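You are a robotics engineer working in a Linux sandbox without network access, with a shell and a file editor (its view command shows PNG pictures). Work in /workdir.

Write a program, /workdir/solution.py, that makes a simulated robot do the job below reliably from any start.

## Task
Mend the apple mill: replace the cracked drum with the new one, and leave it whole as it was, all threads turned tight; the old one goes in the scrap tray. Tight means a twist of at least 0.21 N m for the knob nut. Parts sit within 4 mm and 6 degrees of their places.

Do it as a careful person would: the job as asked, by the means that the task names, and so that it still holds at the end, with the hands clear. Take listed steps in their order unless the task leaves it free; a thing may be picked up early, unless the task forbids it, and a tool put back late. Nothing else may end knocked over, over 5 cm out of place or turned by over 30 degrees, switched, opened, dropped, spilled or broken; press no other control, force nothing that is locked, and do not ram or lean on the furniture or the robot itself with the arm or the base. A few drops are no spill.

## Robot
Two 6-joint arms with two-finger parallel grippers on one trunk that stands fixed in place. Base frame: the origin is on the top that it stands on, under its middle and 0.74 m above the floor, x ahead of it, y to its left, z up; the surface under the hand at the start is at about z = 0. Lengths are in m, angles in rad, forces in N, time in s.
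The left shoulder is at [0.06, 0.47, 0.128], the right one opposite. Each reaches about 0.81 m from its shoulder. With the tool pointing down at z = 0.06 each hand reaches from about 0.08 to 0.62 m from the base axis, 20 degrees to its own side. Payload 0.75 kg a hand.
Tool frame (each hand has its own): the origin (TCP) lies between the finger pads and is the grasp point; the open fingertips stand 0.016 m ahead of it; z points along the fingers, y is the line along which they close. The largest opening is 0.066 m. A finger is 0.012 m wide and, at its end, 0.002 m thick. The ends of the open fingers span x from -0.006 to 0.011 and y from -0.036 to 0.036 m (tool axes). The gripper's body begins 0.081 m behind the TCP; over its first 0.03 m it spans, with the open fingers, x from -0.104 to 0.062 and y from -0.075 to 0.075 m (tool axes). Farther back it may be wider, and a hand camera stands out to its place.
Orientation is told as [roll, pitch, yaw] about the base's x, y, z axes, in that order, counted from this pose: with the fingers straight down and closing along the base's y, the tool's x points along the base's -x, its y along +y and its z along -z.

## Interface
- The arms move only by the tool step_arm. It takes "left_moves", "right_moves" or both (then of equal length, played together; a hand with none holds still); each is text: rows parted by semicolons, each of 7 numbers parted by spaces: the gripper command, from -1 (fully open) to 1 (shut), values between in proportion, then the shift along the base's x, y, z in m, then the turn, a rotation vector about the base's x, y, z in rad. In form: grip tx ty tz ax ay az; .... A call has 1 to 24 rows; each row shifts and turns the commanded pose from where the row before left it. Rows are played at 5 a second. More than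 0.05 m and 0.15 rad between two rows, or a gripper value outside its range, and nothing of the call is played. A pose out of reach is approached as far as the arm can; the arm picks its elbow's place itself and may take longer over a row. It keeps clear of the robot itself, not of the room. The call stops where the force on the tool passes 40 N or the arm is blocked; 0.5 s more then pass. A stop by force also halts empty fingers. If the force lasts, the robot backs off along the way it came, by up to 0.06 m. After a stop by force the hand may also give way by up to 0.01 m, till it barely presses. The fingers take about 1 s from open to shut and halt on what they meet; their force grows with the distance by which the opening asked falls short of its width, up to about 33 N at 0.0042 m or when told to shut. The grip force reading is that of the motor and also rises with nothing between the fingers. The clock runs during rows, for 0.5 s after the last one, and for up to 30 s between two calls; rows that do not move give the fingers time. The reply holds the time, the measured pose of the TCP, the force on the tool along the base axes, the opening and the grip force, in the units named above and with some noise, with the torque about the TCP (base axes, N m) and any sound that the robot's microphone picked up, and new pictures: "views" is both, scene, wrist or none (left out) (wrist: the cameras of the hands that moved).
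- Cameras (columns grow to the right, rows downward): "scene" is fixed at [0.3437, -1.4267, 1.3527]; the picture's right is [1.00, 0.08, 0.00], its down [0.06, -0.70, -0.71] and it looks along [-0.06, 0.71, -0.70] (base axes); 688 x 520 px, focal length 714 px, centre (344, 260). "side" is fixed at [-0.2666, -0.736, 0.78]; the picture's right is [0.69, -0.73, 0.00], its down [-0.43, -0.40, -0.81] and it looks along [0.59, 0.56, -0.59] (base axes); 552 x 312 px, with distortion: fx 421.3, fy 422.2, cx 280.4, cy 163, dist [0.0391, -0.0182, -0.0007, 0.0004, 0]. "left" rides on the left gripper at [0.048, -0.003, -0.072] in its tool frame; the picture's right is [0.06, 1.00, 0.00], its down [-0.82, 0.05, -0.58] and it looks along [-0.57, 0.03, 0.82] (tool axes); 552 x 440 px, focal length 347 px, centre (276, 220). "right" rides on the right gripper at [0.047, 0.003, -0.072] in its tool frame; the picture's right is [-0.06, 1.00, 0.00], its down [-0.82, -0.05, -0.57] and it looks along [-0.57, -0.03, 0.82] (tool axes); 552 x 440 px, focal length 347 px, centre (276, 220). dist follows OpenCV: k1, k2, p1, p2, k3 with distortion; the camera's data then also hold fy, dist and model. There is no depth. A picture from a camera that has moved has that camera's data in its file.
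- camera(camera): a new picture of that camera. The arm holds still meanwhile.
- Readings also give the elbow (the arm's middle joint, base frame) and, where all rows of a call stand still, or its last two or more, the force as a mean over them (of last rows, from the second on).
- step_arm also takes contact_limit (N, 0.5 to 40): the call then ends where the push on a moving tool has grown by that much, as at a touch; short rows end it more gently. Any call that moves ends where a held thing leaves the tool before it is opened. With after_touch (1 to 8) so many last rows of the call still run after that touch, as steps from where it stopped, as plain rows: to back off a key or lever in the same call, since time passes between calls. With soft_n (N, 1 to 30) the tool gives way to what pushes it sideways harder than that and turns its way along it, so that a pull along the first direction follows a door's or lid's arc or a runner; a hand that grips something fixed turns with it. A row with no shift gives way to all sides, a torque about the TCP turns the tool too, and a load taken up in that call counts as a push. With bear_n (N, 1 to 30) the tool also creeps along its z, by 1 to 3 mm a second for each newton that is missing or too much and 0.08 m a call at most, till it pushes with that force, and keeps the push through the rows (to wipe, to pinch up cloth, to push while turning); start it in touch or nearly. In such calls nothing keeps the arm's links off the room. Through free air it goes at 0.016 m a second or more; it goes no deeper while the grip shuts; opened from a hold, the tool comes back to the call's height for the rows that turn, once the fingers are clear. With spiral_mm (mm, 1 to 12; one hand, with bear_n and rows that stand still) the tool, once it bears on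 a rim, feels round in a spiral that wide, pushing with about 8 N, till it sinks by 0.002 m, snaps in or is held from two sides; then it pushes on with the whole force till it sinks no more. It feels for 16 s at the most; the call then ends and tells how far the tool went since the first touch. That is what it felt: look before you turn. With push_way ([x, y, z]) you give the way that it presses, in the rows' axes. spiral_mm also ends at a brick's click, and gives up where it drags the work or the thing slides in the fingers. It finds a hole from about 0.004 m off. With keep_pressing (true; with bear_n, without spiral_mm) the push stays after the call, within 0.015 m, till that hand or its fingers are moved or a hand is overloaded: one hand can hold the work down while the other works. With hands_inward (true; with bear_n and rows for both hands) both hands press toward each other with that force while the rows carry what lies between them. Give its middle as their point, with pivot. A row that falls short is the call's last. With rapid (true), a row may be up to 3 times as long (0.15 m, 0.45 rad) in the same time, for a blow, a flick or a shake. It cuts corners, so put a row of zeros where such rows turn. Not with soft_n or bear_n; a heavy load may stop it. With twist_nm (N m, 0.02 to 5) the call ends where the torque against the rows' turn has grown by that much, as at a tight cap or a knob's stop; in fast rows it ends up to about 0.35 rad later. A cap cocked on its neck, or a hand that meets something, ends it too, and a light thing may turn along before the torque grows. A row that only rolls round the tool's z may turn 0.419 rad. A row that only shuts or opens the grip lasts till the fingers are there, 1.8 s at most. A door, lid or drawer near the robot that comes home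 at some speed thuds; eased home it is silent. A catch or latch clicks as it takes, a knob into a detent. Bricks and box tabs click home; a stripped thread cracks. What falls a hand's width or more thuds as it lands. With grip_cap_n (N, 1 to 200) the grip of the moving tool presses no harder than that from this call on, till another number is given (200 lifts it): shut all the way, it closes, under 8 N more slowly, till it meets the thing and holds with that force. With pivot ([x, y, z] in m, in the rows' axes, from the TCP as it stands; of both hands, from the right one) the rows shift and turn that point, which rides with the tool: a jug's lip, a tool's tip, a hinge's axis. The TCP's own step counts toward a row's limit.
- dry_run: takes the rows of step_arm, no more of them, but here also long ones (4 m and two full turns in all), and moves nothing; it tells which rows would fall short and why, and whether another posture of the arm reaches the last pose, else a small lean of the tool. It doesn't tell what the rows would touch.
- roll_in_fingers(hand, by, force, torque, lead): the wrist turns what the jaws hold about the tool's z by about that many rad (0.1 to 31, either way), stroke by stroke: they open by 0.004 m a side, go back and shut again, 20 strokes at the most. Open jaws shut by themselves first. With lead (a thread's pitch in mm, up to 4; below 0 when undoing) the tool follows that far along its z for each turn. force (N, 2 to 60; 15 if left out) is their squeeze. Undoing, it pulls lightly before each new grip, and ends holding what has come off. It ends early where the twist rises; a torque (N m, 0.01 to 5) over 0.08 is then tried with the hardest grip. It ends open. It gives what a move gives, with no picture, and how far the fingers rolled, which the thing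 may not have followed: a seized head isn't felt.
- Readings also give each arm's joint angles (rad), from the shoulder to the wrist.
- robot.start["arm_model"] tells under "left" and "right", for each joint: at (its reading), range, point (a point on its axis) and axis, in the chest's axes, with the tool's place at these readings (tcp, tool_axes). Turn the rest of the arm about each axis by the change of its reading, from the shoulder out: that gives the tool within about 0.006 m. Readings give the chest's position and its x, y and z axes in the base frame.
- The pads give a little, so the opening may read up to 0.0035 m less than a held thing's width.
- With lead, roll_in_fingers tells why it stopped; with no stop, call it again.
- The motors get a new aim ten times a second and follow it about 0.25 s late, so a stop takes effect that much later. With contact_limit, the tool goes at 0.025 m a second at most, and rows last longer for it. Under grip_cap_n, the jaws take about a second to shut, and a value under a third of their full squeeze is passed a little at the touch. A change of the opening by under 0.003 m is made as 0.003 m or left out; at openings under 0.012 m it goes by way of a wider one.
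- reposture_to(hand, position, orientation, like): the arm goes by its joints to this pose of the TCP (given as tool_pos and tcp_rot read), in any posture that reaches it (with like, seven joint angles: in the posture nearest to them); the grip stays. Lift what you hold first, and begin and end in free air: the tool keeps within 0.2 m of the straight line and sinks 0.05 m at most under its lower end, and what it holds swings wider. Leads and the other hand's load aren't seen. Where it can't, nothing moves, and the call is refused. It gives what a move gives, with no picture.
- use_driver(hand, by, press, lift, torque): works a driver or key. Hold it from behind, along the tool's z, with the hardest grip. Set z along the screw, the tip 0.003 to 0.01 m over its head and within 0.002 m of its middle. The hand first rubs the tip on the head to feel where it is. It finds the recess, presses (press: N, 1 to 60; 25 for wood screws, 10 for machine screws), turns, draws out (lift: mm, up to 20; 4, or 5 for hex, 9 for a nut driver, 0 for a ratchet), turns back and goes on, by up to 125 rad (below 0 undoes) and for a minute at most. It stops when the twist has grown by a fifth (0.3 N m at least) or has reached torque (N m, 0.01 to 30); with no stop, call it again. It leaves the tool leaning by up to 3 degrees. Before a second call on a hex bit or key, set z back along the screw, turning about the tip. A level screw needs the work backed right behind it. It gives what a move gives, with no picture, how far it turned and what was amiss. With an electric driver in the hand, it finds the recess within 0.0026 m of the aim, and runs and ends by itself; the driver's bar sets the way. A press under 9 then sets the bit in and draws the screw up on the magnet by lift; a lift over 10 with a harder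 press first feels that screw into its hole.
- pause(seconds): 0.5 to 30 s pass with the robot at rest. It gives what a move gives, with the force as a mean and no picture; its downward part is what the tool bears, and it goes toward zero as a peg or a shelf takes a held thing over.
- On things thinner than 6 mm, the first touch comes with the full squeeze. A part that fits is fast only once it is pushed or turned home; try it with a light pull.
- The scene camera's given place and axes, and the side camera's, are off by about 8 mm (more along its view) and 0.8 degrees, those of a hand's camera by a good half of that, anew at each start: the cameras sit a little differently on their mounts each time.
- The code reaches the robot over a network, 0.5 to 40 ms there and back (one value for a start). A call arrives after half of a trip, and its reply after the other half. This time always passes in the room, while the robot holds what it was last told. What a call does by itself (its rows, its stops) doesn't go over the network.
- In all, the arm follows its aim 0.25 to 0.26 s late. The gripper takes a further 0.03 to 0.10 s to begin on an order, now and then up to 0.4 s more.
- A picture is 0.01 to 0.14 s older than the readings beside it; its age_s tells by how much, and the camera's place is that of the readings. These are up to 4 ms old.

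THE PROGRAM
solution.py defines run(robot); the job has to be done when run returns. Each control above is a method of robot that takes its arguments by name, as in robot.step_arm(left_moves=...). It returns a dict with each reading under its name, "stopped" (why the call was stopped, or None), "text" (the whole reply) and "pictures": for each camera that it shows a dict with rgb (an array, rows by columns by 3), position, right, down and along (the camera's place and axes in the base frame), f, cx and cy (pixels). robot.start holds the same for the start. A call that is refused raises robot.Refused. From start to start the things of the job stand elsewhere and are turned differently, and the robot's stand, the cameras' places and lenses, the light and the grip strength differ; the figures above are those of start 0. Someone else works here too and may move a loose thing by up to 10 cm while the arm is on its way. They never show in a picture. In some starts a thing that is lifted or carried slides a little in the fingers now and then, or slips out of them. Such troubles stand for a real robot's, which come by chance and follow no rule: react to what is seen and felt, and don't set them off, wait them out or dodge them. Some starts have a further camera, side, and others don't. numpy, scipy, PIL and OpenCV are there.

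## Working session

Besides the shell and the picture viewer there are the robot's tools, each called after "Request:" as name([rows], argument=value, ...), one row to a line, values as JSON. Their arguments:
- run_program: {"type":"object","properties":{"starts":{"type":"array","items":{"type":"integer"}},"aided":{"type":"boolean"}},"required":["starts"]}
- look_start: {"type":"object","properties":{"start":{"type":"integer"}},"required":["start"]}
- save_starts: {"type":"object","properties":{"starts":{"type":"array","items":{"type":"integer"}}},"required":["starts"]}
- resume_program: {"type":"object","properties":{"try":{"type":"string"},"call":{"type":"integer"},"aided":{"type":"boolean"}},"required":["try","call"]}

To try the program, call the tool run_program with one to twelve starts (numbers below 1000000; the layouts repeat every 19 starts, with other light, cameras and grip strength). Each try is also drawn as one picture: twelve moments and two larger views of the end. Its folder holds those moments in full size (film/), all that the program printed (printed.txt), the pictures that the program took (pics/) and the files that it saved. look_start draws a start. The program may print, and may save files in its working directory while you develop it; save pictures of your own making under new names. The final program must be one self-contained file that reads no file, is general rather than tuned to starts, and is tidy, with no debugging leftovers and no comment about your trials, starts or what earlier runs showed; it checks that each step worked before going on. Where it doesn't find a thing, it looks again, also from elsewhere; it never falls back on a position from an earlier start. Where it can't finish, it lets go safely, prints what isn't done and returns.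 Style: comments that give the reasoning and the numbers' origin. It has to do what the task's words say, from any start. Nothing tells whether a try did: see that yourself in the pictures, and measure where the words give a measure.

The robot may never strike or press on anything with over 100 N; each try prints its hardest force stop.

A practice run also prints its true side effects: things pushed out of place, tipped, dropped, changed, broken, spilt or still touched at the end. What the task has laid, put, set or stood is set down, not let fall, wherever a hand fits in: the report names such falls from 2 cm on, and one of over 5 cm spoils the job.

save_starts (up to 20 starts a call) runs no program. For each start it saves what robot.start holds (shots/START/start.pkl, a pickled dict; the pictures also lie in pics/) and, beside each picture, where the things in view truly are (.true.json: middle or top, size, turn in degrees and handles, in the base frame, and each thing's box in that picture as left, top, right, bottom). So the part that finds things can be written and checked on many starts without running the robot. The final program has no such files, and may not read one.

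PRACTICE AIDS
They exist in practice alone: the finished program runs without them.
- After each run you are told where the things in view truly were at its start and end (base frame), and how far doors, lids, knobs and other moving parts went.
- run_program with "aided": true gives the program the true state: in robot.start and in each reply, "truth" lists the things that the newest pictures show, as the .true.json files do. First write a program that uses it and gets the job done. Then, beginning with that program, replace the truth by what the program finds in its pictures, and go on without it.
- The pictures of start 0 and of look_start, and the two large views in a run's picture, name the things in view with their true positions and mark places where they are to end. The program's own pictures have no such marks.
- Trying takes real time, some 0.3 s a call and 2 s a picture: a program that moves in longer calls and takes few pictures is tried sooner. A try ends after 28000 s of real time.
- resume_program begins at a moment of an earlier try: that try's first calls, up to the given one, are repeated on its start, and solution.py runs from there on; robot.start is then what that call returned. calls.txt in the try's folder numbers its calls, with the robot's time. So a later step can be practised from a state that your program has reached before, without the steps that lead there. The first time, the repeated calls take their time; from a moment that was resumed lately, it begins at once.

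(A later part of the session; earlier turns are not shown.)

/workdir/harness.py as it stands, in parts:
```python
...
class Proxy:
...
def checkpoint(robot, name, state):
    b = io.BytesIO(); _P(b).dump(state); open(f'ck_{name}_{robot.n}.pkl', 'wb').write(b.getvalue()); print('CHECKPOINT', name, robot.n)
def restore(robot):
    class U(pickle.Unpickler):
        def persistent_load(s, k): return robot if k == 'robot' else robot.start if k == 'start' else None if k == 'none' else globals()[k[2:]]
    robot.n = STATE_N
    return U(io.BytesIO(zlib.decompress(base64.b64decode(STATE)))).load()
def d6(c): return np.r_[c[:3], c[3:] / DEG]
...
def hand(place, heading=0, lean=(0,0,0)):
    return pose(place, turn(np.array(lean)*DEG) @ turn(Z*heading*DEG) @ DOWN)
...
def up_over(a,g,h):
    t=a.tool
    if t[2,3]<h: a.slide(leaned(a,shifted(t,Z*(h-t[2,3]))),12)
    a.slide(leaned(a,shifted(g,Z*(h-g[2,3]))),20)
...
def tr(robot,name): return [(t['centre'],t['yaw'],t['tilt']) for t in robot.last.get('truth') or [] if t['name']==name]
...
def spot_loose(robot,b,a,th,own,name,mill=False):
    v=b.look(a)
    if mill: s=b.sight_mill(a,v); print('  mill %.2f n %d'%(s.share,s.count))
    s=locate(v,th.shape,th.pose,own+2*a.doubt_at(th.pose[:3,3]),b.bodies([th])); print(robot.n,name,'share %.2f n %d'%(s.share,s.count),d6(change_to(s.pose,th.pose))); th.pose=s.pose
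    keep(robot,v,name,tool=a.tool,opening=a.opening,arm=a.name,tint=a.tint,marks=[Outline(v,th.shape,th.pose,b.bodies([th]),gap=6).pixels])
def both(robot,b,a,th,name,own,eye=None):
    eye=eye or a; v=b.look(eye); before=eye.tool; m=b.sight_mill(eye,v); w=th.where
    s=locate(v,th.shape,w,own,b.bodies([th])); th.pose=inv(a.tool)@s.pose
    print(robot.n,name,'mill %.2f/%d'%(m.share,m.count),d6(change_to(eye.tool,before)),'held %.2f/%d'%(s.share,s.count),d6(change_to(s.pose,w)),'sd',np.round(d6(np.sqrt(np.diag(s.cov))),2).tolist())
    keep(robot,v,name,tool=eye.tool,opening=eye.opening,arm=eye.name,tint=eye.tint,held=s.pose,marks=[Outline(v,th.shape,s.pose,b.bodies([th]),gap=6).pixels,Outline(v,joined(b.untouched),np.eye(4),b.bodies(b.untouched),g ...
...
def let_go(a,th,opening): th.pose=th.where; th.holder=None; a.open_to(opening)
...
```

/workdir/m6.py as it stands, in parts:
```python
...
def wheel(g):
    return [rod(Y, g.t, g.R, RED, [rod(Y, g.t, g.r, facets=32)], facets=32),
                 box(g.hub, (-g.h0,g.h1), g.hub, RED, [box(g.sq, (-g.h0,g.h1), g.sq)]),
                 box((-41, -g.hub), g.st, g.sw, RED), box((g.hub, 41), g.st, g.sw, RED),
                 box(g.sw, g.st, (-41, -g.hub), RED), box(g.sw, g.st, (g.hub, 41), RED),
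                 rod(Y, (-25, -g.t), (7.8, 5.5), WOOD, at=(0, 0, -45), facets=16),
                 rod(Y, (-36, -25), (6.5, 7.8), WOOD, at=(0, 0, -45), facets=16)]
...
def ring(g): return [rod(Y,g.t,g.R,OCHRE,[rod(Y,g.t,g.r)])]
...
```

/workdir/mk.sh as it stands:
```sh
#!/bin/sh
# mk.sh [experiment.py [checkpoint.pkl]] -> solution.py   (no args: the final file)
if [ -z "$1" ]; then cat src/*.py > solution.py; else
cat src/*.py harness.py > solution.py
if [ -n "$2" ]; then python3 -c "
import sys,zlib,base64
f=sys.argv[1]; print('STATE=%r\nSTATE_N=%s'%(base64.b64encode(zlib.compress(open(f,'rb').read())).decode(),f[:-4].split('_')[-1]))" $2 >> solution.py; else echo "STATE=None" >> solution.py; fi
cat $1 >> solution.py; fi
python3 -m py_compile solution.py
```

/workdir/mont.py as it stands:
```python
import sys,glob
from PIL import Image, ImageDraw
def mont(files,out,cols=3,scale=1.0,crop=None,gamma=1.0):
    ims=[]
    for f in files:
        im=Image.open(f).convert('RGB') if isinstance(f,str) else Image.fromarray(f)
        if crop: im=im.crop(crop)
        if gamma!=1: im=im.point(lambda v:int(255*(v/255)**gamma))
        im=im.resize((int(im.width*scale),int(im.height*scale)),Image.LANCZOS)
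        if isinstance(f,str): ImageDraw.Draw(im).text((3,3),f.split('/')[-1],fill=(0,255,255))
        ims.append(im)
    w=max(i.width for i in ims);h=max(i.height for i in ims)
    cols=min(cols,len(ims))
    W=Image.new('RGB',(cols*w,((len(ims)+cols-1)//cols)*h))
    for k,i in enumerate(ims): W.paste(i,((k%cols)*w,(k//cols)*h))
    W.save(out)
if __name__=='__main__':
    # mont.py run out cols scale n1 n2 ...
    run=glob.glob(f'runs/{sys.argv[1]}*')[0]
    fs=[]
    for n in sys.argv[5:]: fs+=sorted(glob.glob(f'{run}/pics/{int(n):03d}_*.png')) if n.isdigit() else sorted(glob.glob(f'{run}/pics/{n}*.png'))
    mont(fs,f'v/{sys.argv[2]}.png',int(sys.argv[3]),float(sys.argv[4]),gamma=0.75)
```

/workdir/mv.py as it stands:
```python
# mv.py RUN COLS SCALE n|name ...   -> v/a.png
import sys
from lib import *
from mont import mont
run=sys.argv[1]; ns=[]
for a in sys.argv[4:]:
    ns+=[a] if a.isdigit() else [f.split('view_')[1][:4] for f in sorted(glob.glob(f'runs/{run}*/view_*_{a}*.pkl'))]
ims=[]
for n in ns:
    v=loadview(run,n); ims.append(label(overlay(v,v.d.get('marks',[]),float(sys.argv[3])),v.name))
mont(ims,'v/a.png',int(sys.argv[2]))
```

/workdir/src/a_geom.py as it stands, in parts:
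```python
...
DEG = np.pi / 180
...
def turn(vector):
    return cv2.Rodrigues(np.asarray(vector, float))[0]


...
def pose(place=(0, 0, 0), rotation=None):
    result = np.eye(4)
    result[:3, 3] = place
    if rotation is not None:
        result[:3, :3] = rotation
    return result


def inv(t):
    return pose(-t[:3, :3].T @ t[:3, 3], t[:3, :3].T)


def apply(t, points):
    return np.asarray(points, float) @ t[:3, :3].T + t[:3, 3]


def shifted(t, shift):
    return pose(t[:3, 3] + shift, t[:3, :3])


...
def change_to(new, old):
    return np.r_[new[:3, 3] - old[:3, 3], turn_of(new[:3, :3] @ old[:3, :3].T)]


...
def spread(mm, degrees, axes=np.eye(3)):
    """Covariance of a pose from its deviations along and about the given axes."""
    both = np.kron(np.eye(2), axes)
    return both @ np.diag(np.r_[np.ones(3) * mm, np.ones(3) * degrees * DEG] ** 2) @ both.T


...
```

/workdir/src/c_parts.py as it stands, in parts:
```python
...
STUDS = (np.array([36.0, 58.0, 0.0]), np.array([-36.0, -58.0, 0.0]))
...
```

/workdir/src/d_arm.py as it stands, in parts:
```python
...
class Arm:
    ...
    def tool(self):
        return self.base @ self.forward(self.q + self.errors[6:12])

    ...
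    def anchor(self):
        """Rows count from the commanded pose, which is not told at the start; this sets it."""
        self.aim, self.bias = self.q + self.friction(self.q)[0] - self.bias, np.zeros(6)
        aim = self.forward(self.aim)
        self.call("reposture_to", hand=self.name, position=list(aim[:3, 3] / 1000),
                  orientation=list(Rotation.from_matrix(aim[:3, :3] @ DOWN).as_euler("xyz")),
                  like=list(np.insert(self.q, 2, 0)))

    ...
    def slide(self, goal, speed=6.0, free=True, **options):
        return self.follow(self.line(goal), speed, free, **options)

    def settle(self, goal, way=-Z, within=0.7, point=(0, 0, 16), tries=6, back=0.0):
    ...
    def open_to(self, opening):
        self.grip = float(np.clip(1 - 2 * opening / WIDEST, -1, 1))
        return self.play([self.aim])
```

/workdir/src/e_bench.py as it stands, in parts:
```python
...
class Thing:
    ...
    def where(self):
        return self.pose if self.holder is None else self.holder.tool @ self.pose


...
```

```bash
cd /workdir; for r in 015 016 017; do echo == $r; sed -n '/^def run(robot)/,$p' runs/${r}_start8/solution.py; tail -20 runs/${r}_start8/printed.txt | cut -c1-220; done; cat runs/020_start8/printed.txt | cut -c1-200
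```

```text
== 015
def run(robot):
    robot=Proxy(robot); b=restore(robot); L,R=b.arms
    g=hand((0,42.85,166),180-1e-3 if 0 else -179); 
    g=hand((0,42.85,166),0)
    take(robot,b,L,g,26,'hop',230)
    b.untouched.remove(b.hopper)
    for dz in (8,20,30):
        L.slide(shifted(g,Z*dz),3); sight(robot,b,L,'hop_up',False); print(dz,d6(change_to(L.tool,g)),L.force,L.torque,L.opening,tr(robot,'wooden hopper'))
    R.slide(hand((0,-170,230),90,(20,0,0)),25); R.slide(hand((0,-130,170),90,(25,0,0)),10); sight(robot,b,R,'hop_seen',False); away(b,R)
    p=hand((0,450,48),0); up_over(L,p,200); lower(robot,L,p); L.open_to(26); L.slide(shifted(p,Z*60),8);L.open_to(66); sight(robot,b,L,'hop_down',False); print(tr(robot,'wooden hopper'))
    b.hopper.pose=pose((0,407,0))
    up_over(L,hand((0,470,130),-90),130); sight(robot,b,L,'hop_down',False)
    up_over(L,hand((20,80,170),-90),200);L.slide(hand((20,80,150),-90,(-15,0,0)),10); sight(robot,b,L,'caps')
    L.slide(hand((-10,58,160),0),15); sight(robot,b,L,'caps')
    L.slide(hand((10,40,180),-150),15); sight(robot,b,L,'caps')
    away(b,L)
    checkpoint(robot,'hopper',b)
201 left hop_hover share 0.75 n 341 jump [ 0.8 -0.  -0.3 -0.1  0.1 -0.1]
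hop ['0.8/-4.0/0.2', '0.2/1.8/0.2', '0.5/-2.5/0.1', '0.6/1.9/0.2', '0.6/2.6/0.3', '0.4/-0.7/0.3'] width 5.2 29.9 [-0.2  0.3  0.4 -0.2 -0.2 -0.1]
8 [-0.9  0.5  5.6  0.2  0.2 -0. ] [-4.  11.  -6.1] [-0.2 -0.1  0. ] 5.2 [([0.254, -0.059, 0.151], -90.0, 0)]
20 [ 0.4  0.6 19.8  0.4  0.3  0. ] [-4.9 13.1 -5.8] [-0.1 -0.1  0.1] 5.2 [([0.256, -0.059, 0.165], -90.0, 1)]
30 [ 0.9  0.  30.6  0.1 -0.3 -0.1] [-5.2 14.  -6.5] [-0.2 -0.  -0. ] 5.2 [([0.256, -0.06, 0.176], -90.0, 0)]
lower [ 0.9 -0.6  0.4  0.2  0.1 -0.2] [-6.7  3.1 27.3] {'t': 446.7}
[([0.256, 0.347, 0.028], -90.0, 0)]
236 left caps share 0.79 n 491 jump [-0.8 -0.1  0.4  0.  -0.1  0.2]
239 left caps share 0.82 n 223 jump [ 0.8  0.2 -2.4  0.2 -0.2  0. ]
242 left caps share 0.75 n 369 jump [-1.5 -0.1  1.9 -0.2 -0.1  0. ]
CHECKPOINT hopper 245
== 016
def run(robot):
    robot=Proxy(robot); b=restore(robot); L,R=b.arms
    R.slide(hand((-25,-262,150),0),25); v=sight(robot,b,R,'block',False); b.block=spot_thing(robot,b,R,v,BLOCK,pose((-25,-262,0)),spread((3,3,0),(0,0,2)))
    g=hand((-2,-91.2,139),0)
    take(robot,b,R,g,30,'wheel',200)
    for dy in (6,14,22,32):
        R.slide(shifted(g,-Y*dy),2,free=False); sight(robot,b,R,'wheel_out',False); print(dy,d6(change_to(R.tool,g)),R.force,R.torque,R.opening,tr(robot,'handwheel'),tr(robot,'cracked drum'))
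    L.slide(hand((0,170,250),-90,(-20,0,0)),25); L.slide(hand((0,-10,190),-90,(-25,0,0)),10); sight(robot,b,L,'wheel_seen'); away(b,L)
    p=b.block@hand((-2,-27.55,54.7+49),0); R.slide(shifted(p,Z*35),15); R.slide(shifted(p,Z*22),5); R.settle(shifted(p,Z*18),within=.4,point=(0,0,95)); sight(robot,b,R,'wheel_over',False)
    for dz in (12,8,4,0,-3):
        R.slide(shifted(p,Z*dz),2,free=False); print(dz,d6(change_to(R.tool,p)),R.force,R.torque)
        if R.tool[2,3]-p[2,3]-dz>3: break
    sight(robot,b,R,'wheel_in',False); print(tr(robot,'handwheel'))
    checkpoint(robot,'wheelin',b)
  spot share 0.80 n 131 [-1.  -0.3  0.3  0.3  0.2  0.2]
252 right wheel_hover share 0.71 n 141 jump [ 0.1 -0.3 -0.2 -0.   0.  -0.1]
wheel ['0.7/0.1/0.3w', '1.0/-1.4/0.5w', '0.5/-2.1/0.5', '0.5/-1.2/0.2'] width 11.299999999999999 29.8 [-0.7  0.9 -1.7 -0.  -0.1 -0. ]
6 [-0.4 -6.1 -1.6 -0.2  0.1  0. ] [ 3.9  6.7 -2.2] [ 0.  -0.1 -0. ] 11.299999999999999 [([0.255, -0.171, 0.09], -114.0, 90)] [([0.255, -0.077, 0.09], -90.0, 0)]
14 [ -0.8 -14.3  -1.   -0.2   0.3   0.1] [ 5.6  8.  -0.6] [-0.2  0.1  0. ] 11.299999999999999 [([0.255, -0.179, 0.09], -121.0, 90)] [([0.255, -0.077, 0.09], -90.0, 2)]
22 [ -0.6 -22.7  -1.2  -0.3   0.    0.2] [ 4.9  6.5 -0.6] [-0.1  0.2 -0. ] 11.299999999999999 [([0.255, -0.187, 0.09], -94.0, 89)] [([0.255, -0.077, 0.09], -90.0, 4)]
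32 [ -1.2 -32.4  -0.9  -0.2  -0.   -0.2] [ 4.3  6.8 -0.7] [-0.2  0.1  0. ] 11.299999999999999 [([0.254, -0.197, 0.09], -90.0, 90)] [([0.255, -0.077, 0.09], -90.0, 4)]
269 left wheel_seen share 0.54 n 164 jump [ 0.5 -1.  -0.8 -0.1  0.2  0. ]
12 [-0.3 -0.2 11.4 -0.   0.1 -0. ] [0.1 0.  1.8] [-0.2  0.2  0.1]
8 [-0.1  0.2  7.6  0.   0.1 -0. ] [-0.6  0.9  1.6] [-0.2  0.2  0. ]
4 [-0.5 -0.6  3.4 -0.1 -0.1 -0.1] [1.  0.6 2.4] [-0.1  0.3 -0. ]
0 [-0.1 -0.6 -0.1 -0.1 -0.2 -0.1] [0.1 0.4 1.8] [-0.1  0.2  0. ]
-3 [ 0.2  0.3 -1.1  0.1 -0.2 -0.1] [-4.2 -1.6 14.1] [-0.3  0.2  0. ]
[([0.23, -0.363, 0.055], -61.0, 89)]
CHECKPOINT wheelin 283
== 017
def run(robot):
    robot=Proxy(robot); b=restore(robot); L,R=b.arms
    R.slide(shifted(R.tool,Z*.5),2,free=False); R.open_to(24); R.slide(shifted(R.tool,Z*45),6); R.open_to(66); sight(robot,b,R,'wheel_down',False); print(tr(robot,'handwheel'))
    b.wheel.pose=b.block@pose((0,-27.55,54.7))
    for p,h,l in (((-25,-245,130),-90,(-20,0,0)),((-15,-335,130),80,(20,0,0))):
        up_over(R,hand(p,h,l),160); R.slide(hand(p,h,l),10); sight(robot,b,R,'wheel_face',False)
    grasp=hand((0,0,0),90,(20,0,0))@pose((1,0,-11))
    g=shifted(grasp,(0,-72.6,89))
    up_over(R,g,190); R.slide(hand((0,-125,130),90,(30,0,0)),10); sight(robot,b,R,'ring_front')
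    take(robot,b,R,g,38,'ring',140,g[:3,2])
    for dy in (6,14,26,44):
        R.slide(shifted(g,-Y*dy),2,free=False); sight(robot,b,R,'ring_out',False); print(dy,d6(change_to(R.tool,g)),R.force,R.torque,R.opening,tr(robot,'spacer ring'),tr(robot,'cracked drum'))
    p=b.block@shifted(grasp,(0,19.75,27.7)); R.slide(shifted(R.tool,-Y*20),10); R.slide(shifted(p,Z*40),15); sight(robot,b,R,'ring_over',False)
    lower(robot,R,p,2); R.open_to(34); R.slide(shifted(p,-p[:3,2]*40),6); sight(robot,b,R,'ring_down',False); print(tr(robot,'spacer ring'),tr(robot,'handwheel'))
    b.ring.pose=b.block@pose((0,19.75,27.7))
    checkpoint(robot,'ring',b)
[([0.23, -0.364, 0.054], 3.0, 90)]
301 right ring_front share 0.80 n 434 jump [ 0.   0.1  0.3 -0.   0.1  0. ]
306 right ring_hover share 0.84 n 443 jump [-0.1  0.3  0.2 -0.  -0.   0. ]
ring ['0.3/-0.4/0.4'] width 22.700000000000003 30.2 [-0.7  0.4 -1.3  0.1 -0.1  0.3]
6 [ 0.1 -5.7 -0.7 -0.2  0.3 -0.1] [ 5.3  7.2 -2.4] [ 0.1 -0.2 -0. ] 22.700000000000003 [([0.255, -0.139, 0.09], -177.0, 90)] [([0.255, -0.077, 0.09], -90.0, 4)]
14 [ -0.7 -13.3  -0.   -0.   -0.1  -0.4] [ 4.1  6.  -1.7] [-0.1  0.1 -0. ] 22.700000000000003 [([0.254, -0.146, 0.091], -179.0, 90)] [([0.255, -0.077, 0.09], -90.0, 4)]
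26 [ -0.7 -26.1   0.3   0.1   0.   -0.2] [ 4.6  6.2 -2.5] [ 0.1 -0.2 -0.1] 22.700000000000003 [([0.254, -0.159, 0.091], -179.0, 90)] [([0.255, -0.077, 0.09], -90.0, 4)]
44 [  0.  -44.2   0.4   0.    0.2  -0.2] [ 4.1  6.3 -3.1] [ 0.1 -0.2 -0.1] 22.700000000000003 [([0.255, -0.177, 0.091], -179.0, 90)] [([0.255, -0.077, 0.09], -90.0, 4)]
lower [ 0.5  0.5 -0.8  0.2  0.1  0.1] [-1.5  0.2  9.6] {'t': 631.2}
[([0.23, -0.305, 0.027], -180.0, 90)] [([0.23, -0.37, 0.054], 89.0, 94)]
CHECKPOINT ring 326
427 new_hover share 0.73 n 393 [-0.8  0.2 -0.6  0.6 -0.5  0. ]
430 new_near share 0.60 n 367 [-0.1  0.3  0.1  0.1 -0.  -0. ]
new ['0.5/-0.2/0.2'] width 46.300000000000004
437 drum mill 0.74/161 [ 1.2  0.2  2.2 -0.6  0.8 -0. ] held 0.63/333 [ 0.5  0.5  1.5 -0.2  0.  -0. ] sd [0.03, 0.04, 0.06, 0.06, 0.09, 0.03]
   off seat [ 2.6 -4.6 25.2 -1.2  0.6  0.1]
   ['2.0/9.3/1.0', '1.6/0.5/0.5', '0.2/1.3/0.2']
441 drum mill 0.74/190 [ 0.5  0.4 -0.2 -0.1  0.1 -0. ] held 0.63/394 [ 0.1  0.1  0.5 -3.7  0.  -0.1] sd [0.03, 0.04, 0.05, 0.07, 0.08, 0.03]
   off seat [ 0.4  0.4 10.6 -3.7  0.  -0.2]
   ['0.5/-2.0/0.4', '1.3/9.9/1.1', '0.4/-9.0/0.9']
446 drum mill 0.72/196 [-0.  -0.3  0.2  0.1 -0.1  0. ] held 0.63/403 [ 0.  -0.   0.2 -0.8  0.   0. ] sd [0.03, 0.04, 0.05, 0.07, 0.08, 0.03]
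   off seat [ 0.1 -0.9 17.8 -1.5 -0.1  0.2]
  in 2 [-0.3 -2.3 14.  -1.5 -0.4  0.2] [ 0.7 -2.   0.1] None
  in -3 [ 1.9 -2.5 18.2 -2.  -0.9  0.1] [-2.4  5.6  0. ] None
  mill 0.76 n 373
456 drum_in share 0.19 n 96 [ 0.   2.3  0.   0.1 10.8  0.2]
[([0.255, -0.079, 0.09], -90.0, 24)] [ 1.9 -0.2 18.2 -1.8  9.8  0.4]
CHECKPOINT drum 456
461 cap_hover share 0.88 n 114 [ 0.2 -0.8  0.7 -0.   0.  -0.7]
464 cap_near share 0.94 n 160 [-0.6  0.   0.5  0.   0.   0. ]
cap ['0.1/1.0/0.2'] width 13.700000000000001
470 cap mill 0.79/88 [ 0.5  0.2  0.1 -0.1  0.   0.1] held 0.93/137 [ 0.8  0.1  0.6 -0.1 -1.1 -0.1] sd [0.34, 0.19, 0.4, 0.39, 0.56, 0.08]
   off seat [ 1.4 -1.4 57.9 -0.1 -0.7  0.1]
   ['0.5/0.9/0.1w', '1.5/0.1/0.4w', '0.9/0.5/0.3w', '0.2/0.8/0.2']
475 cap mill 0.71/86 [-0.1 -0.  -0.1  0.  -0.  -0.1] held 0.91/135 [ 0.3  0.  -0.1  0.   0.3 -0. ] sd [0.33, 0.11, 0.38, 0.23, 0.51, 0.08]
   off seat [ 0.1 -0.2 53.9 -0.2  0.4 -0.1]
   ['0.9/-0.9/0.1w', '1.5/-0.7/0.1w', '0.7/-0.5/0.5w', '0.8/-0.2/0.5w', '1.1/-0.6/0.6w', '1.6/-0.3/0.3']
483 cap mill 0.78/85 [ 0.1  0.   0.1 -0.   0.1  0. ] held 0.91/133 [-0.1  0.  -0.1 -0.  -0.1 -0.1] sd [0.29, 0.07, 0.32, 0.13, 0.39, 0.07]
   off seat [-1.   0.2 56.2 -0.2 -0.3 -0. ]
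  in 46 [-0.8 -0.6 45.6 -0.1 -0.  -0.1] [  5.1 -12.5   1.2] None
  in -3 [ 0.1 -0.5  7.1 -1.2 -0.5 -0.1] [ 0.3 -1.3  0.3] None
  mill 0.79 n 148
492 cap_in share 0.81 n 100 [-2.3 -0.3 -2.1  0.   1.3  0.2]
[([0.255, -0.002, 0.104], -90.0, 0), ([0.116, -0.161, 0.014], -90.0, 0)] [-2.2 -0.9  4.9 -1.2  0.8  0.1]
498 cap_hover share 0.83 n 137 [ 0.6 -0.6 -0.2 -0.   0.3 -0. ]
501 cap_near share 0.81 n 151 [ 0.6  0.3 -0.   0.1 -0.   0. ]
cap ['0.0/0.4/0.1'] width 13.700000000000001
507 cap mill 0.72/67 [-0.3  1.4  1.6 -0.2 -0.2 -0. ] held 0.74/134 [-1.6  0.1  0.5 -0.1  0.4 -0. ] sd [0.13, 0.16, 0.19, 0.33, 0.17, 0.06]
   off seat [-1.3  3.9 64.7 -0.1 -0.1 -0.3]
   ['0.7/-0.5/0.2w', '0.2/-1.3/0.3']
510 cap mill 0.84/61 [-0.2  0.1 -0.2 -0.  -0.1  0. ] held 0.73/128 [ 0.  -0.   0.2 -0.   0.5 -0. ] sd [0.13, 0.1, 0.19, 0.21, 0.17, 0.06]
   off seat [-0.1 -0.2 51.4 -0.2  0.8  0. ]
   ['0.5/-1.5/0.2w', '0.5/-1.4/0.1w', '1.4/-1.3/0.2w', '0.6/-1.4/0.3w', '1.0/-1.4/0.5w', '1.0/-1.1/0.3w', '1.2/-1.1/0.3w', '1.0/-1.1/0.3w', '0.6/-0.9/0.5']
520 cap mill 0.81/46 [ 0.   0.5  0.1 -0.2 -0.  -0.1] held 0.73/128 [-0.   0.   0.  -0.   0.1  0. ] sd [0.13, 0.07, 0.18, 0.13, 0.16, 0.06]
   off seat [-0.1  0.9 52.4  0.2 -0.2 -0.2]
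  in 46 [-0.9  0.  45.9  0.3 -0.2 -0.2] [1.6 1.9 0.7] None
  in -3 [ 0.1  0.4  1.7  0.8 -0.2 -0.2] [-0.8  0.7 11.8] None
  mill 0.85 n 115
535 cap_in share 0.65 n 103 [-0.9 -0.3 -0.2 -0.3  1.3  0.2]
[([0.255, -0.002, 0.104], -90.0, 0), ([0.255, -0.118, 0.104], -90.0, 0)] [-0.8  0.1  1.5  0.5  1.1 -0.1]
CHECKPOINT capsin 537
```

```bash
cd /workdir; cat > exp7.py <<'EOF'
def probe(robot,b,a,th,seat,way,depth,offs,name,point=(0,0,0),own=spread(.5,.5),past=5,eye=None):
    """capture range: enter with a deliberate offset, report how far it got"""
    for off in offs:
        off=np.array(off,float)
        g=shifted(seat,-way*(depth+3)+off)@inv(th.pose); a.slide(g,3); a.settle(g,way,.3,apply(th.pose,point),back=4)
        both(robot,b,a,th,name,own,eye); before=d6(change_to(th.where@pose(point),seat@pose(point)))
        st=a.slide(shifted(seat,-way*(depth-past)+off)@inv(th.pose),2,free=False); mid=d6(change_to(th.where@pose(point),seat@pose(point))); f=a.force
        keepp=th.pose; both(robot,b,a,th,name+'_in',own*9,eye); after=d6(change_to(th.where@pose(point),seat@pose(point)))
        print('PROBE',off,'before',before,'arm',mid[:3],'seen',after,'in by %.1f'%(depth+after[:3]@way),f,st)
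        a.slide(shifted(a.tool,-way*(past+6)),3,free=False)
def run(robot):
    robot=Proxy(robot); b=restore(robot); L,R=b.arms
    for a in b.arms: a.bias=np.zeros(6); a.anchor()
    b.new.pose=pose((0,-2,90),turn(Y*24*DEG)); b.untouched=[b.frame]+b.caps
    for k in (0,1): b.caps[k].pose=pose((0,STUDS[k][1],90))
    b.ring.pose=pose((-25,-245,27.5)); b.wheel.pose=pose((-25,-297,54.7),turn(X*4*DEG))
    a=R; up_over(a,hand((0,-125,130),90,(30,0,0)),190); a.slide(hand((0,-125,130),90,(30,0,0)),10)
    for r in (24,-24):
        b.new.pose=pose((0,-2,90),turn(Y*r*DEG)); spot_loose(robot,b,a,b.new,spread((.3,1,.3),(.2,5,.2)),'shaft%d'%r,True); print(d6(change_to(b.new.pose,pose(Z*90))))
    print(tr(robot,'new drum'))
    grasp=hand((0,0,0),90,(20,0,0))@pose((1,0,-11))
    flip=pose(rotation=turn(Z*np.pi)); b.ring.pose=b.ring.pose@flip
    g=b.ring.pose@grasp; up_over(a,shifted(g,-g[:3,2]*45),190); a.slide(shifted(g,-g[:3,2]*45),8); spot_loose(robot,b,a,b.ring,spread(2,(2,0,2)),'ring_hover')
    a.open_to(38); g=b.ring.pose@grasp; a.slide(shifted(g,-g[:3,2]*15),6); spot_loose(robot,b,a,b.ring,spread(1,(1,0,1)),'ring_near'); g=b.ring.pose@grasp
    a.slide(g,4); a.settle(g,g[:3,2],.7); b.ring.pose=inv(a.tool)@b.ring.pose; b.ring.holder=a; a.open_to(0); print(a.trace,a.opening)
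    a.slide(shifted(a.tool,Z*120),10); th=b.ring; seat=pose((0,-72.6,90))
    g=shifted(seat,-Y*55)@inv(th.pose); a.slide(shifted(g,Z*40),15); a.slide(g,8); both(robot,b,a,th,'ring',spread(1.5,(2,0,2)))
    checkpoint(robot,'ringheld',b)
    probe(robot,b,a,th,seat,Y,38,[(0,0,0),(1,0,0),(1.6,0,0),(2.2,0,0),(0,0,1.6),(0,0,-2.2),(3,0,0)],'ring',own=spread(.5,(.5,0,.5)))
    g=shifted(seat,-Y*41)@inv(th.pose); a.slide(g,3); a.settle(g,Y,.3,apply(th.pose,(0,0,0)),back=4)
    for d in (33,17,9,0):
        st=a.slide(shifted(seat,-Y*d)@inv(th.pose),2,free=False); both(robot,b,a,th,'ring_on',spread(1,(.5,0,.5))); print(d,d6(change_to(th.where,seat)),a.force,st,tr(robot,'new drum'))
    let_go(a,th,36); a.slide(shifted(a.tool,-a.tool[:3,2]*40),6); a.open_to(66); spot_loose(robot,b,a,th,spread(1,(1,0,1)),'ring_done',True); print(tr(robot,'spacer ring'),tr(robot,'new drum'))
    checkpoint(robot,'ringon',b)
EOF
./mk.sh exp7.py runs/020_start8/ck_capsin_537.pkl
```

```text
(no output)
```

Request:
resume_program(try="020_start8", call=537, aided=true)

```text
start 8: the program ran to its end; ended at 1196 s after 104 calls; force stops 0; side effects: none; picture: runs/026_start8/film.png
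truly, at the start (base frame, m): new drum middle [0.064, 0.144, 0.024], turned -124.0 degrees; spacer ring middle [0.255, -0.133, 0.089], turned 90.0 degrees; handwheel middle [0.255, -0.164, 0.09], turned 90.0 degrees; bearing cap middle [0.255, -0.002, 0.104], turned -90.0 degrees; bearing cap middle [0.255, -0.118, 0.104], turned -90.0 degrees; wooden hopper middle [0.255, -0.06, 0.146], turned -90.0 degrees; knob nut middle [0.291, -0.002, 0.166], turned -90.0 degrees; knob nut middle [0.219, -0.118, 0.166], turned -90.0 degrees; cracked drum middle [0.255, -0.077, 0.09], turned -90.0 degrees; scrap tray inside top [0.43, 0.2, 0.004], turned -90.0 degrees; drum stand middle [0.27, 0.19, 0.018], turned -90.0 degrees; leaflet middle [0.495, -0.257, 0.133], turned -95.0 degrees; scrap tray middle [0.43, 0.2, 0.013], turned -90.0 degrees; slotted block middle [0.23, -0.322, 0.009], turned -90.0 degrees
truly, at the end (base frame, m): new drum middle [0.255, -0.075, 0.09], turned -90.0 degrees; spacer ring middle [0.255, -0.133, 0.089], turned 0.0 degrees; handwheel middle [0.23, -0.37, 0.054], turned 89.0 degrees; bearing cap middle [0.255, -0.002, 0.104], turned -90.0 degrees; bearing cap middle [0.255, -0.118, 0.104], turned -90.0 degrees; wooden hopper middle [0.256, 0.347, 0.028], turned -90.0 degrees; knob nut middle [0.385, 0.05, 0.04], turned 134.0 degrees; knob nut middle [0.103, -0.23, 0.04], turned -4.0 degrees; cracked drum middle [0.428, 0.2, 0.027], turned -90.0 degrees; scrap tray inside top [0.43, 0.2, 0.004], turned -90.0 degrees; slotted block middle [0.23, -0.326, 0.009], turned -90.0 degrees; leaflet middle [0.495, -0.257, 0.133], turned -95.0 degrees; drum stand middle [0.27, 0.19, 0.018], turned -90.0 degrees; scrap tray middle [0.43, 0.2, 0.013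], turned -90.0 degrees
 0.4] in by 4.8 [-3.1 -4.3  0.4] None
608 ring mill 0.68/231 [-0.5  0.1  0.1 -0.  -0.1 -0. ] held 0.83/67 [-0.   0.   0.   0.  -0.   0.2] sd [0.07, 0.25, 0.19, 0.33, 0.01, 0.4]
610 ring_in mill 0.67/240 [ 0.  -0.  -0.2 -0.   0.  -0. ] held 0.75/55 [-0.   0.1 -0.1 -0.1 -0.  -0.2] sd [0.08, 0.31, 0.25, 0.5, 0.01, 0.67]
PROBE [0.  0.  1.6] before [ -0.2 -40.8   1.6  -0.1  -0.2   0.3] arm [  1.  -34.    1.1] seen [  0.8 -33.7   0.8  -0.2   0.   -0.2] in by 4.3 [-3.8 -5.4 -1.1] None
619 ring mill 0.65/224 [-0.2 -0.3  0.2  0.  -0.1 -0. ] held 0.87/71 [ 0.  -0.   0.   0.  -0.   0.2] sd [0.07, 0.25, 0.19, 0.32, 0.01, 0.41]
621 ring_in mill 0.66/237 [ 0.4  0.6 -0.2 -0.   0.1  0. ] held 0.75/59 [-0.  0.  0. -0.  0.  0.] sd [0.08, 0.31, 0.24, 0.44, 0.01, 0.66]
PROBE [ 0.   0.  -2.2] before [  0.5 -41.1  -2.2   0.1  -0.4   0.1] arm [  1.  -33.6  -1.7] seen [  1.3 -32.9  -1.8  -0.2   0.2   0.3] in by 5.1 [-4.1 -5.8  1.5] None
624 ring mill 0.70/243 [-0.5 -0.5  0.1 -0.  -0.2 -0.1] held 0.86/70 [-0.  -0.  -0.   0.1  0.  -0.1] sd [0.07, 0.25, 0.19, 0.32, 0.01, 0.4]
626 ring_in mill 0.65/236 [ 0.4  0.2 -0.1 -0.   0.1  0.1] held 0.74/56 [ 0.1 -0.2  0.1  0.   0.   0.2] sd [0.08, 0.32, 0.25, 0.46, 0.01, 0.69]
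PROBE [3. 0. 0.] before [  2.  -41.6   0.2   0.1   0.1  -0.3] arm [  2.1 -33.   -0.8] seen [  2.5 -32.9  -0.8  -0.2   0.1   0.4] in by 5.1 [-4.6 -6.8  0.1] None
631 ring_on mill 0.68/241 [ 0.  -0.   0.3  0.1 -0.1 -0. ] held 0.72/52 [-0.1  0.2 -0.1 -0.1 -0.  -0.1] sd [0.08, 0.29, 0.23, 0.36, 0.01, 0.42]
33 [  0.2 -33.6   0.1  -0.3  -0.2  -0.4] [-3.8 -4.1 -2. ] None [([0.255, -0.075, 0.09], -90.0, 34)]
633 ring_on mill 0.62/236 [ 0.1  0.7 -0.1 -0.1  0.   0.1] held 0.57/34 [-0.  -0.2  0.1  0.2 -0.  -0.1] sd [0.09, 0.37, 0.26, 0.38, 0.01, 0.43]
17 [  0.1 -16.6   0.    0.2   0.   -0.4] [-2.4 -4.1 -1. ] None [([0.255, -0.075, 0.09], -90.0, 34)]
635 ring_on mill 0.60/234 [-0.4  0.2 -0.1  0.  -0.  -0. ] held 0.42/21 [-0.   0.   0.   0.1  0.  -0.1] sd [0.09, 0.4, 0.28, 0.39, 0.01, 0.43]
9 [-0.2 -9.   0.4 -0.1  0.1 -0.3] [-3.7 -4.6 -2. ] None [([0.255, -0.075, 0.09], -90.0, 34)]
637 ring_on mill 0.67/263 [ 0.1 -0.3 -0.   0.  -0.   0. ] held 0.69/24 [ 0.1  0.1 -0.1 -0.1 -0.   0.1] sd [0.1, 0.4, 0.28, 0.38, 0.01, 0.43]
0 [ 1.   0.1 -0.1 -0.3  0.  -0.2] [-2.6 -4.5 -0.8] None [([0.255, -0.075, 0.09], -90.0, 34)]
  mill 0.77 n 456
641 ring_done share 0.76 n 40 [-0.5  0.1 -0.5 -0.5  0.   0.3]
[([0.255, -0.133, 0.089], 0.0, 90)] [([0.255, -0.075, 0.09], -90.0, 34)]
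CHECKPOINT ringon 641
```

```bash
cd /workdir; cut -c1-200 runs/026_start8/printed.txt | grep -v "^[0-9]* ring mill\|ring_in mill" | head -40; python3 mv.py 026 3 1 shaft ring_near 0631 0637 ring_done
```

```text
  mill 0.71 n 402
542 shaft24 share 0.51 n 75 [-0.4  0.2 -0.6  0.2 -2.2 -0.2]
[-0.4 -1.8 -0.6  0.2 21.8 -0.1]
  mill 0.71 n 404
543 shaft-24 share 0.64 n 91 [-0.4 -0.   0.  -0.2  0.1  0. ]
[ -0.4  -2.    0.   -0.2 -23.9   0. ]
[([0.255, -0.079, 0.09], -90.0, 24)]
548 ring_hover share 0.72 n 50 [-0.1  0.2  0.1  0.1  0.  -0.2]
551 ring_near share 0.51 n 49 [-0.1 -0.4  0.1 -0.2 -0.   0.5]
['0.8/-0.5/0.2', '0.2/-0.2/0.2'] 22.3
CHECKPOINT ringheld 560
PROBE [0. 0. 0.] before [  0.2 -40.   -0.1  -0.1   0.1  -0.1] arm [  0.2 -32.8  -0.5] seen [  0.3 -32.3  -0.6   0.    0.2  -0.3] in by 5.7 [-3.5 -4.9 -0.2] None
PROBE [1. 0. 0.] before [  1.6 -40.    0.6   0.3  -0.1   0.1] arm [  0.4 -33.8  -0.5] seen [  0.3 -32.8  -0.3  -0.1   0.   -0.4] in by 5.2 [-3.7 -4.9  0. ] None
PROBE [1.6 0.  0. ] before [  0.5 -42.1   0.8  -0.3   0.3   0.3] arm [  1.4 -32.3  -0.4] seen [  1.8 -32.   -0.4   0.    0.2   0.2] in by 6.0 [-5.2 -4.9 -1. ] None
PROBE [2.2 0.  0. ] before [  3.3 -40.3   0.7   0.1   0.    0.2] arm [  1.1 -33.   -0.7] seen [  1.5 -33.2  -0.7  -0.1   0.2   0.4] in by 4.8 [-3.1 -4.3  0.4] None
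PROBE [0.  0.  1.6] before [ -0.2 -40.8   1.6  -0.1  -0.2   0.3] arm [  1.  -34.    1.1] seen [  0.8 -33.7   0.8  -0.2   0.   -0.2] in by 4.3 [-3.8 -5.4 -1.1] None
PROBE [ 0.   0.  -2.2] before [  0.5 -41.1  -2.2   0.1  -0.4   0.1] arm [  1.  -33.6  -1.7] seen [  1.3 -32.9  -1.8  -0.2   0.2   0.3] in by 5.1 [-4.1 -5.8  1.5] None
PROBE [3. 0. 0.] before [  2.  -41.6   0.2   0.1   0.1  -0.3] arm [  2.1 -33.   -0.8] seen [  2.5 -32.9  -0.8  -0.2   0.1   0.4] in by 5.1 [-4.6 -6.8  0.1] None
631 ring_on mill 0.68/241 [ 0.  -0.   0.3  0.1 -0.1 -0. ] held 0.72/52 [-0.1  0.2 -0.1 -0.1 -0.  -0.1] sd [0.08, 0.29, 0.23, 0.36, 0.01, 0.42]
33 [  0.2 -33.6   0.1  -0.3  -0.2  -0.4] [-3.8 -4.1 -2. ] None [([0.255, -0.075, 0.09], -90.0, 34)]
633 ring_on mill 0.62/236 [ 0.1  0.7 -0.1 -0.1  0.   0.1] held 0.57/34 [-0.  -0.2  0.1  0.2 -0.  -0.1] sd [0.09, 0.37, 0.26, 0.38, 0.01, 0.43]
17 [  0.1 -16.6   0.    0.2   0.   -0.4] [-2.4 -4.1 -1. ] None [([0.255, -0.075, 0.09], -90.0, 34)]
635 ring_on mill 0.60/234 [-0.4  0.2 -0.1  0.  -0.  -0. ] held 0.42/21 [-0.   0.   0.   0.1  0.  -0.1] sd [0.09, 0.4, 0.28, 0.39, 0.01, 0.43]
9 [-0.2 -9.   0.4 -0.1  0.1 -0.3] [-3.7 -4.6 -2. ] None [([0.255, -0.075, 0.09], -90.0, 34)]
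637 ring_on mill 0.67/263 [ 0.1 -0.3 -0.   0.  -0.   0. ] held 0.69/24 [ 0.1  0.1 -0.1 -0.1 -0.   0.1] sd [0.1, 0.4, 0.28, 0.38, 0.01, 0.43]
0 [ 1.   0.1 -0.1 -0.3  0.  -0.2] [-2.6 -4.5 -0.8] None [([0.255, -0.075, 0.09], -90.0, 34)]
  mill 0.77 n 456
641 ring_done share 0.76 n 40 [-0.5  0.1 -0.5 -0.5  0.   0.3]
[([0.255, -0.133, 0.089], 0.0, 90)] [([0.255, -0.075, 0.09], -90.0, 34)]
CHECKPOINT ringon 641
```

View /workdir/v/a.png

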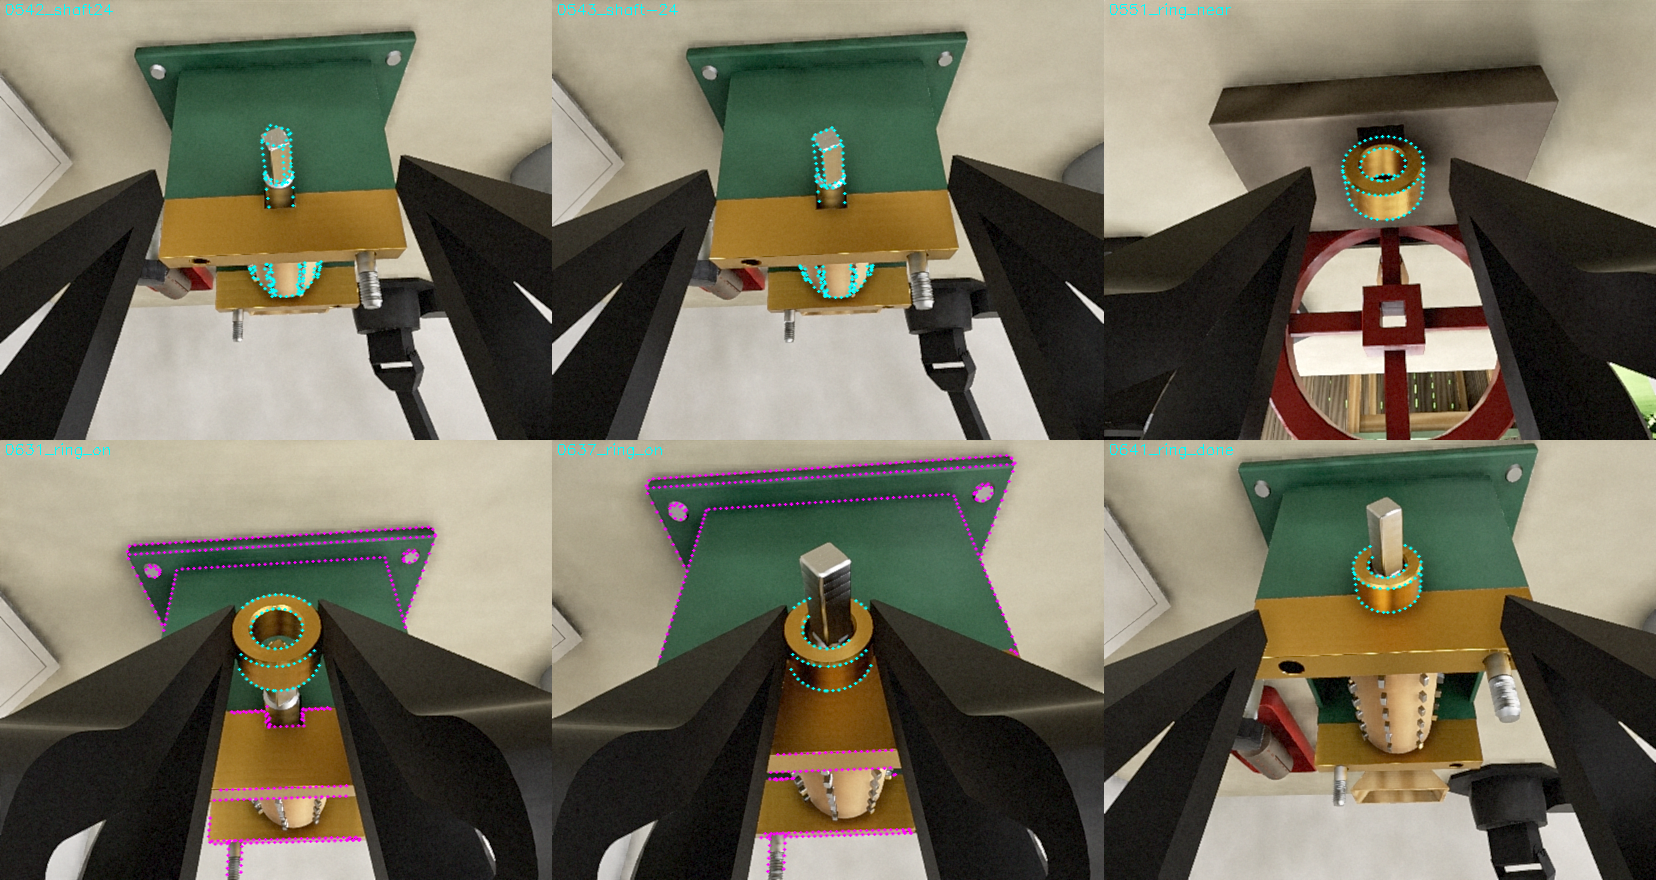

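```bash
cd /workdir
sed -n '1,/^def run/p' exp7.py | head -n -1 >> harness.py
cat > exp8.py <<'EOF'
def run(robot):
    robot=Proxy(robot); b=restore(robot); L,R=b.arms
    a=R; a.slide(hand((0,-125,130),90,(30,0,0)),10)
    b.new.pose=pose((0,2,90),turn(Y*-34*DEG)); spot_loose(robot,b,a,b.new,spread((.3,1,.3),(.2,5,.2)),'shaft',True); print(d6(change_to(b.new.pose,pose(Z*90))))
    roll=change_to(b.new.pose,pose(Z*90))[4]; dy=b.new.pose[1,3]
    th=b.wheel; p=hand((-25,-235,130),-90,(-20,0,0)); up_over(a,p,190); a.slide(p,10); spot_loose(robot,b,a,th,spread(2,(3,3,2)),'wheel_face')
    grasp=pose(rotation=turn(Y*-roll/2))@hand((-3.6,0,49))
    g=th.pose@grasp; up_over(a,shifted(g,-g[:3,2]*45),190); a.open_to(36); a.slide(shifted(g,-g[:3,2]*45),8); spot_loose(robot,b,a,th,spread(1,(1,1,1)),'wheel_hover')
    g=th.pose@grasp; a.slide(g,4); a.settle(g,g[:3,2],.5); spot_loose(robot,b,a,th,spread(.5,.5),'wheel_at'); th.pose=inv(a.tool)@th.pose; th.holder=a; a.open_to(0); print(a.trace,a.opening)
    a.slide(shifted(a.tool,Z*60),6); seat=pose((0,-91.2+dy,90),turn(Y*roll))
    g=shifted(seat,-Y*45)@inv(th.pose); a.slide(shifted(g,Z*20),15); a.slide(g,8); first=th.pose; both(robot,b,a,th,'wheel',spread(1,(2,2,2))); print('own',d6(change_to(th.where,seat)),tr(robot,'handwheel'))
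    up_over(L,hand((0,120,230),-90,(-20,0,0)),300); L.slide(hand((0,10,210),-90,(-25,0,0)),10); 
    both(robot,b,a,th,'wheel_eye',spread(1.5,(2,2,2)),L); print('eye',d6(change_to(th.where,seat)))
    both(robot,b,a,th,'wheel',spread(.3,.5)); print('own',d6(change_to(th.where,seat)))
    b.seat=seat
    checkpoint(robot,'wheelheld',b)
    for off in [(0,0,0),(1,0,0),(1.6,0,0),(0,0,1.6),(0,0,-1.6),(0,0,0)]:
        probe(robot,b,a,th,seat,Y,21.4,[off],'wheel',own=spread(.3,.5),point=(0,9.8,0)); print(tr(robot,'new drum'),tr(robot,'handwheel'))
EOF
./mk.sh exp8.py runs/026_start8/ck_ringon_641.pkl
```

```text
(no output)
```

Request:
resume_program(try="026_start8", call=641, aided=true)

```text
start 8: the program ran to its end; ended at 1319 s after 72 calls; force stops 0; side effects: mill wheel is still touched; picture: runs/027_start8/film.png
truly, at the start (base frame, m): new drum middle [0.064, 0.144, 0.024], turned -124.0 degrees; spacer ring middle [0.255, -0.133, 0.089], turned 90.0 degrees; handwheel middle [0.255, -0.164, 0.09], turned 90.0 degrees; bearing cap middle [0.255, -0.002, 0.104], turned -90.0 degrees; bearing cap middle [0.255, -0.118, 0.104], turned -90.0 degrees; wooden hopper middle [0.255, -0.06, 0.146], turned -90.0 degrees; knob nut middle [0.291, -0.002, 0.166], turned -90.0 degrees; knob nut middle [0.219, -0.118, 0.166], turned -90.0 degrees; cracked drum middle [0.255, -0.077, 0.09], turned -90.0 degrees; scrap tray inside top [0.43, 0.2, 0.004], turned -90.0 degrees; drum stand middle [0.27, 0.19, 0.018], turned -90.0 degrees; leaflet middle [0.495, -0.257, 0.133], turned -95.0 degrees; scrap tray middle [0.43, 0.2, 0.013], turned -90.0 degrees; slotted block middle [0.23, -0.322, 0.009], turned -90.0 degrees
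truly, at the end (base frame, m): new drum middle [0.255, -0.075, 0.09], turned -90.0 degrees; spacer ring middle [0.255, -0.132, 0.089], turned 0.0 degrees; handwheel middle [0.256, -0.187, 0.09], turned -1.0 degrees; bearing cap middle [0.255, -0.001, 0.104], turned -90.0 degrees; bearing cap middle [0.255, -0.118, 0.104], turned -90.0 degrees; wooden hopper middle [0.256, 0.347, 0.028], turned -90.0 degrees; knob nut middle [0.385, 0.05, 0.04], turned 134.0 degrees; knob nut middle [0.103, -0.23, 0.04], turned -4.0 degrees; cracked drum middle [0.428, 0.2, 0.027], turned -90.0 degrees; scrap tray inside top [0.43, 0.2, 0.004], turned -90.0 degrees; slotted block middle [0.23, -0.326, 0.009], turned -90.0 degrees; leaflet middle [0.495, -0.257, 0.133], turned -95.0 degrees; drum stand middle [0.27, 0.19, 0.018], turned -90.0 degrees; scrap tray middle [0.43, 0.2, 0.013], turned -90.0 degrees
7, 0.14, 0.27, 0.12]
680 wheel_in mill 0.73/181 [-0.   0.3 -0.5 -0.  -0.1  0. ] held 0.75/116 [-0.3  0.   0.1 -0.  -0.2 -0. ] sd [0.32, 0.13, 0.22, 0.15, 0.33, 0.13]
PROBE [1. 0. 0.] before [  0.7 -24.3   0.4   0.3  -0.2   0.2] arm [  0.8 -19.    0.2] seen [  0.7 -18.6  -0.1  -0.4  -0.2  -0.2] in by 2.8 [-4.1 -9.6 -0.2] None
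[([0.255, -0.075, 0.09], -90.0, 34)] [([0.255, -0.191, 0.09], -1.0, 90)]
687 wheel mill 0.73/152 [-0.2 -0.3  0.8  0.1  0.3 -0. ] held 0.73/111 [-0.1 -0.   0.  -0.1  0.1  0. ] sd [0.21, 0.12, 0.17, 0.14, 0.26, 0.12]
689 wheel_in mill 0.70/169 [-0.2 -0.1  0.1  0.1  0.1  0. ] held 0.73/116 [-0.2 -0.3 -0.  -0.4  0.1 -0.1] sd [0.32, 0.13, 0.23, 0.15, 0.32, 0.12]
PROBE [1.6 0.  0. ] before [  1.3 -24.3   1.    0.4   0.5  -0.2] arm [  2.  -20.    0.3] seen [  1.6 -20.2   0.4  -0.8   0.3  -0.2] in by 1.2 [ -4.6 -10.   -0.2] None
[([0.255, -0.075, 0.09], -90.0, 34)] [([0.257, -0.193, 0.089], -2.0, 89)]
692 wheel mill 0.74/159 [ 0.   0.1  0.  -0.1 -0.2  0. ] held 0.73/116 [-0.  -0.1  0.  -0.2 -0.1  0. ] sd [0.21, 0.11, 0.17, 0.13, 0.25, 0.11]
694 wheel_in mill 0.73/198 [ 0.2  0.  -0.7  0.1 -0.1  0. ] held 0.73/117 [-0.1  0.  -0.   0.   0.2  0. ] sd [0.3, 0.11, 0.23, 0.14, 0.31, 0.12]
PROBE [0.  0.  1.6] before [  0.3 -24.4   1.4  -0.3  -0.4  -0. ] arm [  0.3 -17.3   1.6] seen [  0.6 -17.    0.9  -0.3   0.2   0. ] in by 4.4 [-2.1 -6.5 -4.2] None
[([0.255, -0.075, 0.09], -90.0, 34)] [([0.255, -0.189, 0.091], -1.0, 89)]
703 wheel mill 0.75/154 [ 0.   0.1  0.5 -0.1  0.2 -0.1] held 0.72/116 [-0.  -0.  -0.  -0.  -0.1 -0. ] sd [0.2, 0.11, 0.17, 0.13, 0.24, 0.11]
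705 wheel_in mill 0.71/163 [-0.   0.1 -0.3  0.  -0.2  0.1] held 0.75/119 [ 0.3 -0.4 -0.  -0.5  0.8 -0.2] sd [0.29, 0.12, 0.23, 0.14, 0.3, 0.12]
PROBE [ 0.   0.  -1.6] before [ -0.  -24.6  -0.2  -0.1   0.    0.2] arm [  1.1 -20.8  -1.1] seen [  1.6 -21.   -1.4  -1.    0.9  -0.4] in by 0.4 [ -3.9 -13.    1. ] None
[([0.255, -0.075, 0.09], -90.0, 34)] [([0.256, -0.193, 0.088], -2.0, 89)]
710 wheel mill 0.75/157 [-0.1  0.   0.2 -0.1  0.  -0. ] held 0.75/119 [-0.1 -0.  -0.1 -0.1 -0.1  0. ] sd [0.21, 0.1, 0.17, 0.12, 0.26, 0.11]
712 wheel_in mill 0.69/180 [ 0.2  0.  -0.5  0.1 -0.2 -0. ] held 0.76/121 [-0.  -0.   0.  -0.   0.2 -0. ] sd [0.3, 0.11, 0.22, 0.13, 0.31, 0.11]
PROBE [0. 0. 0.] before [ -0.2 -24.3   0.   -0.1  -0.    0. ] arm [  0.4 -15.9  -0. ] seen [  0.7 -15.8  -0.4  -0.1   0.4  -0.3] in by 5.6 [-1.4 -6.1 -2.8] None
[([0.255, -0.075, 0.09], -90.0, 34)] [([0.256, -0.187, 0.09], -1.0, 90)]
```

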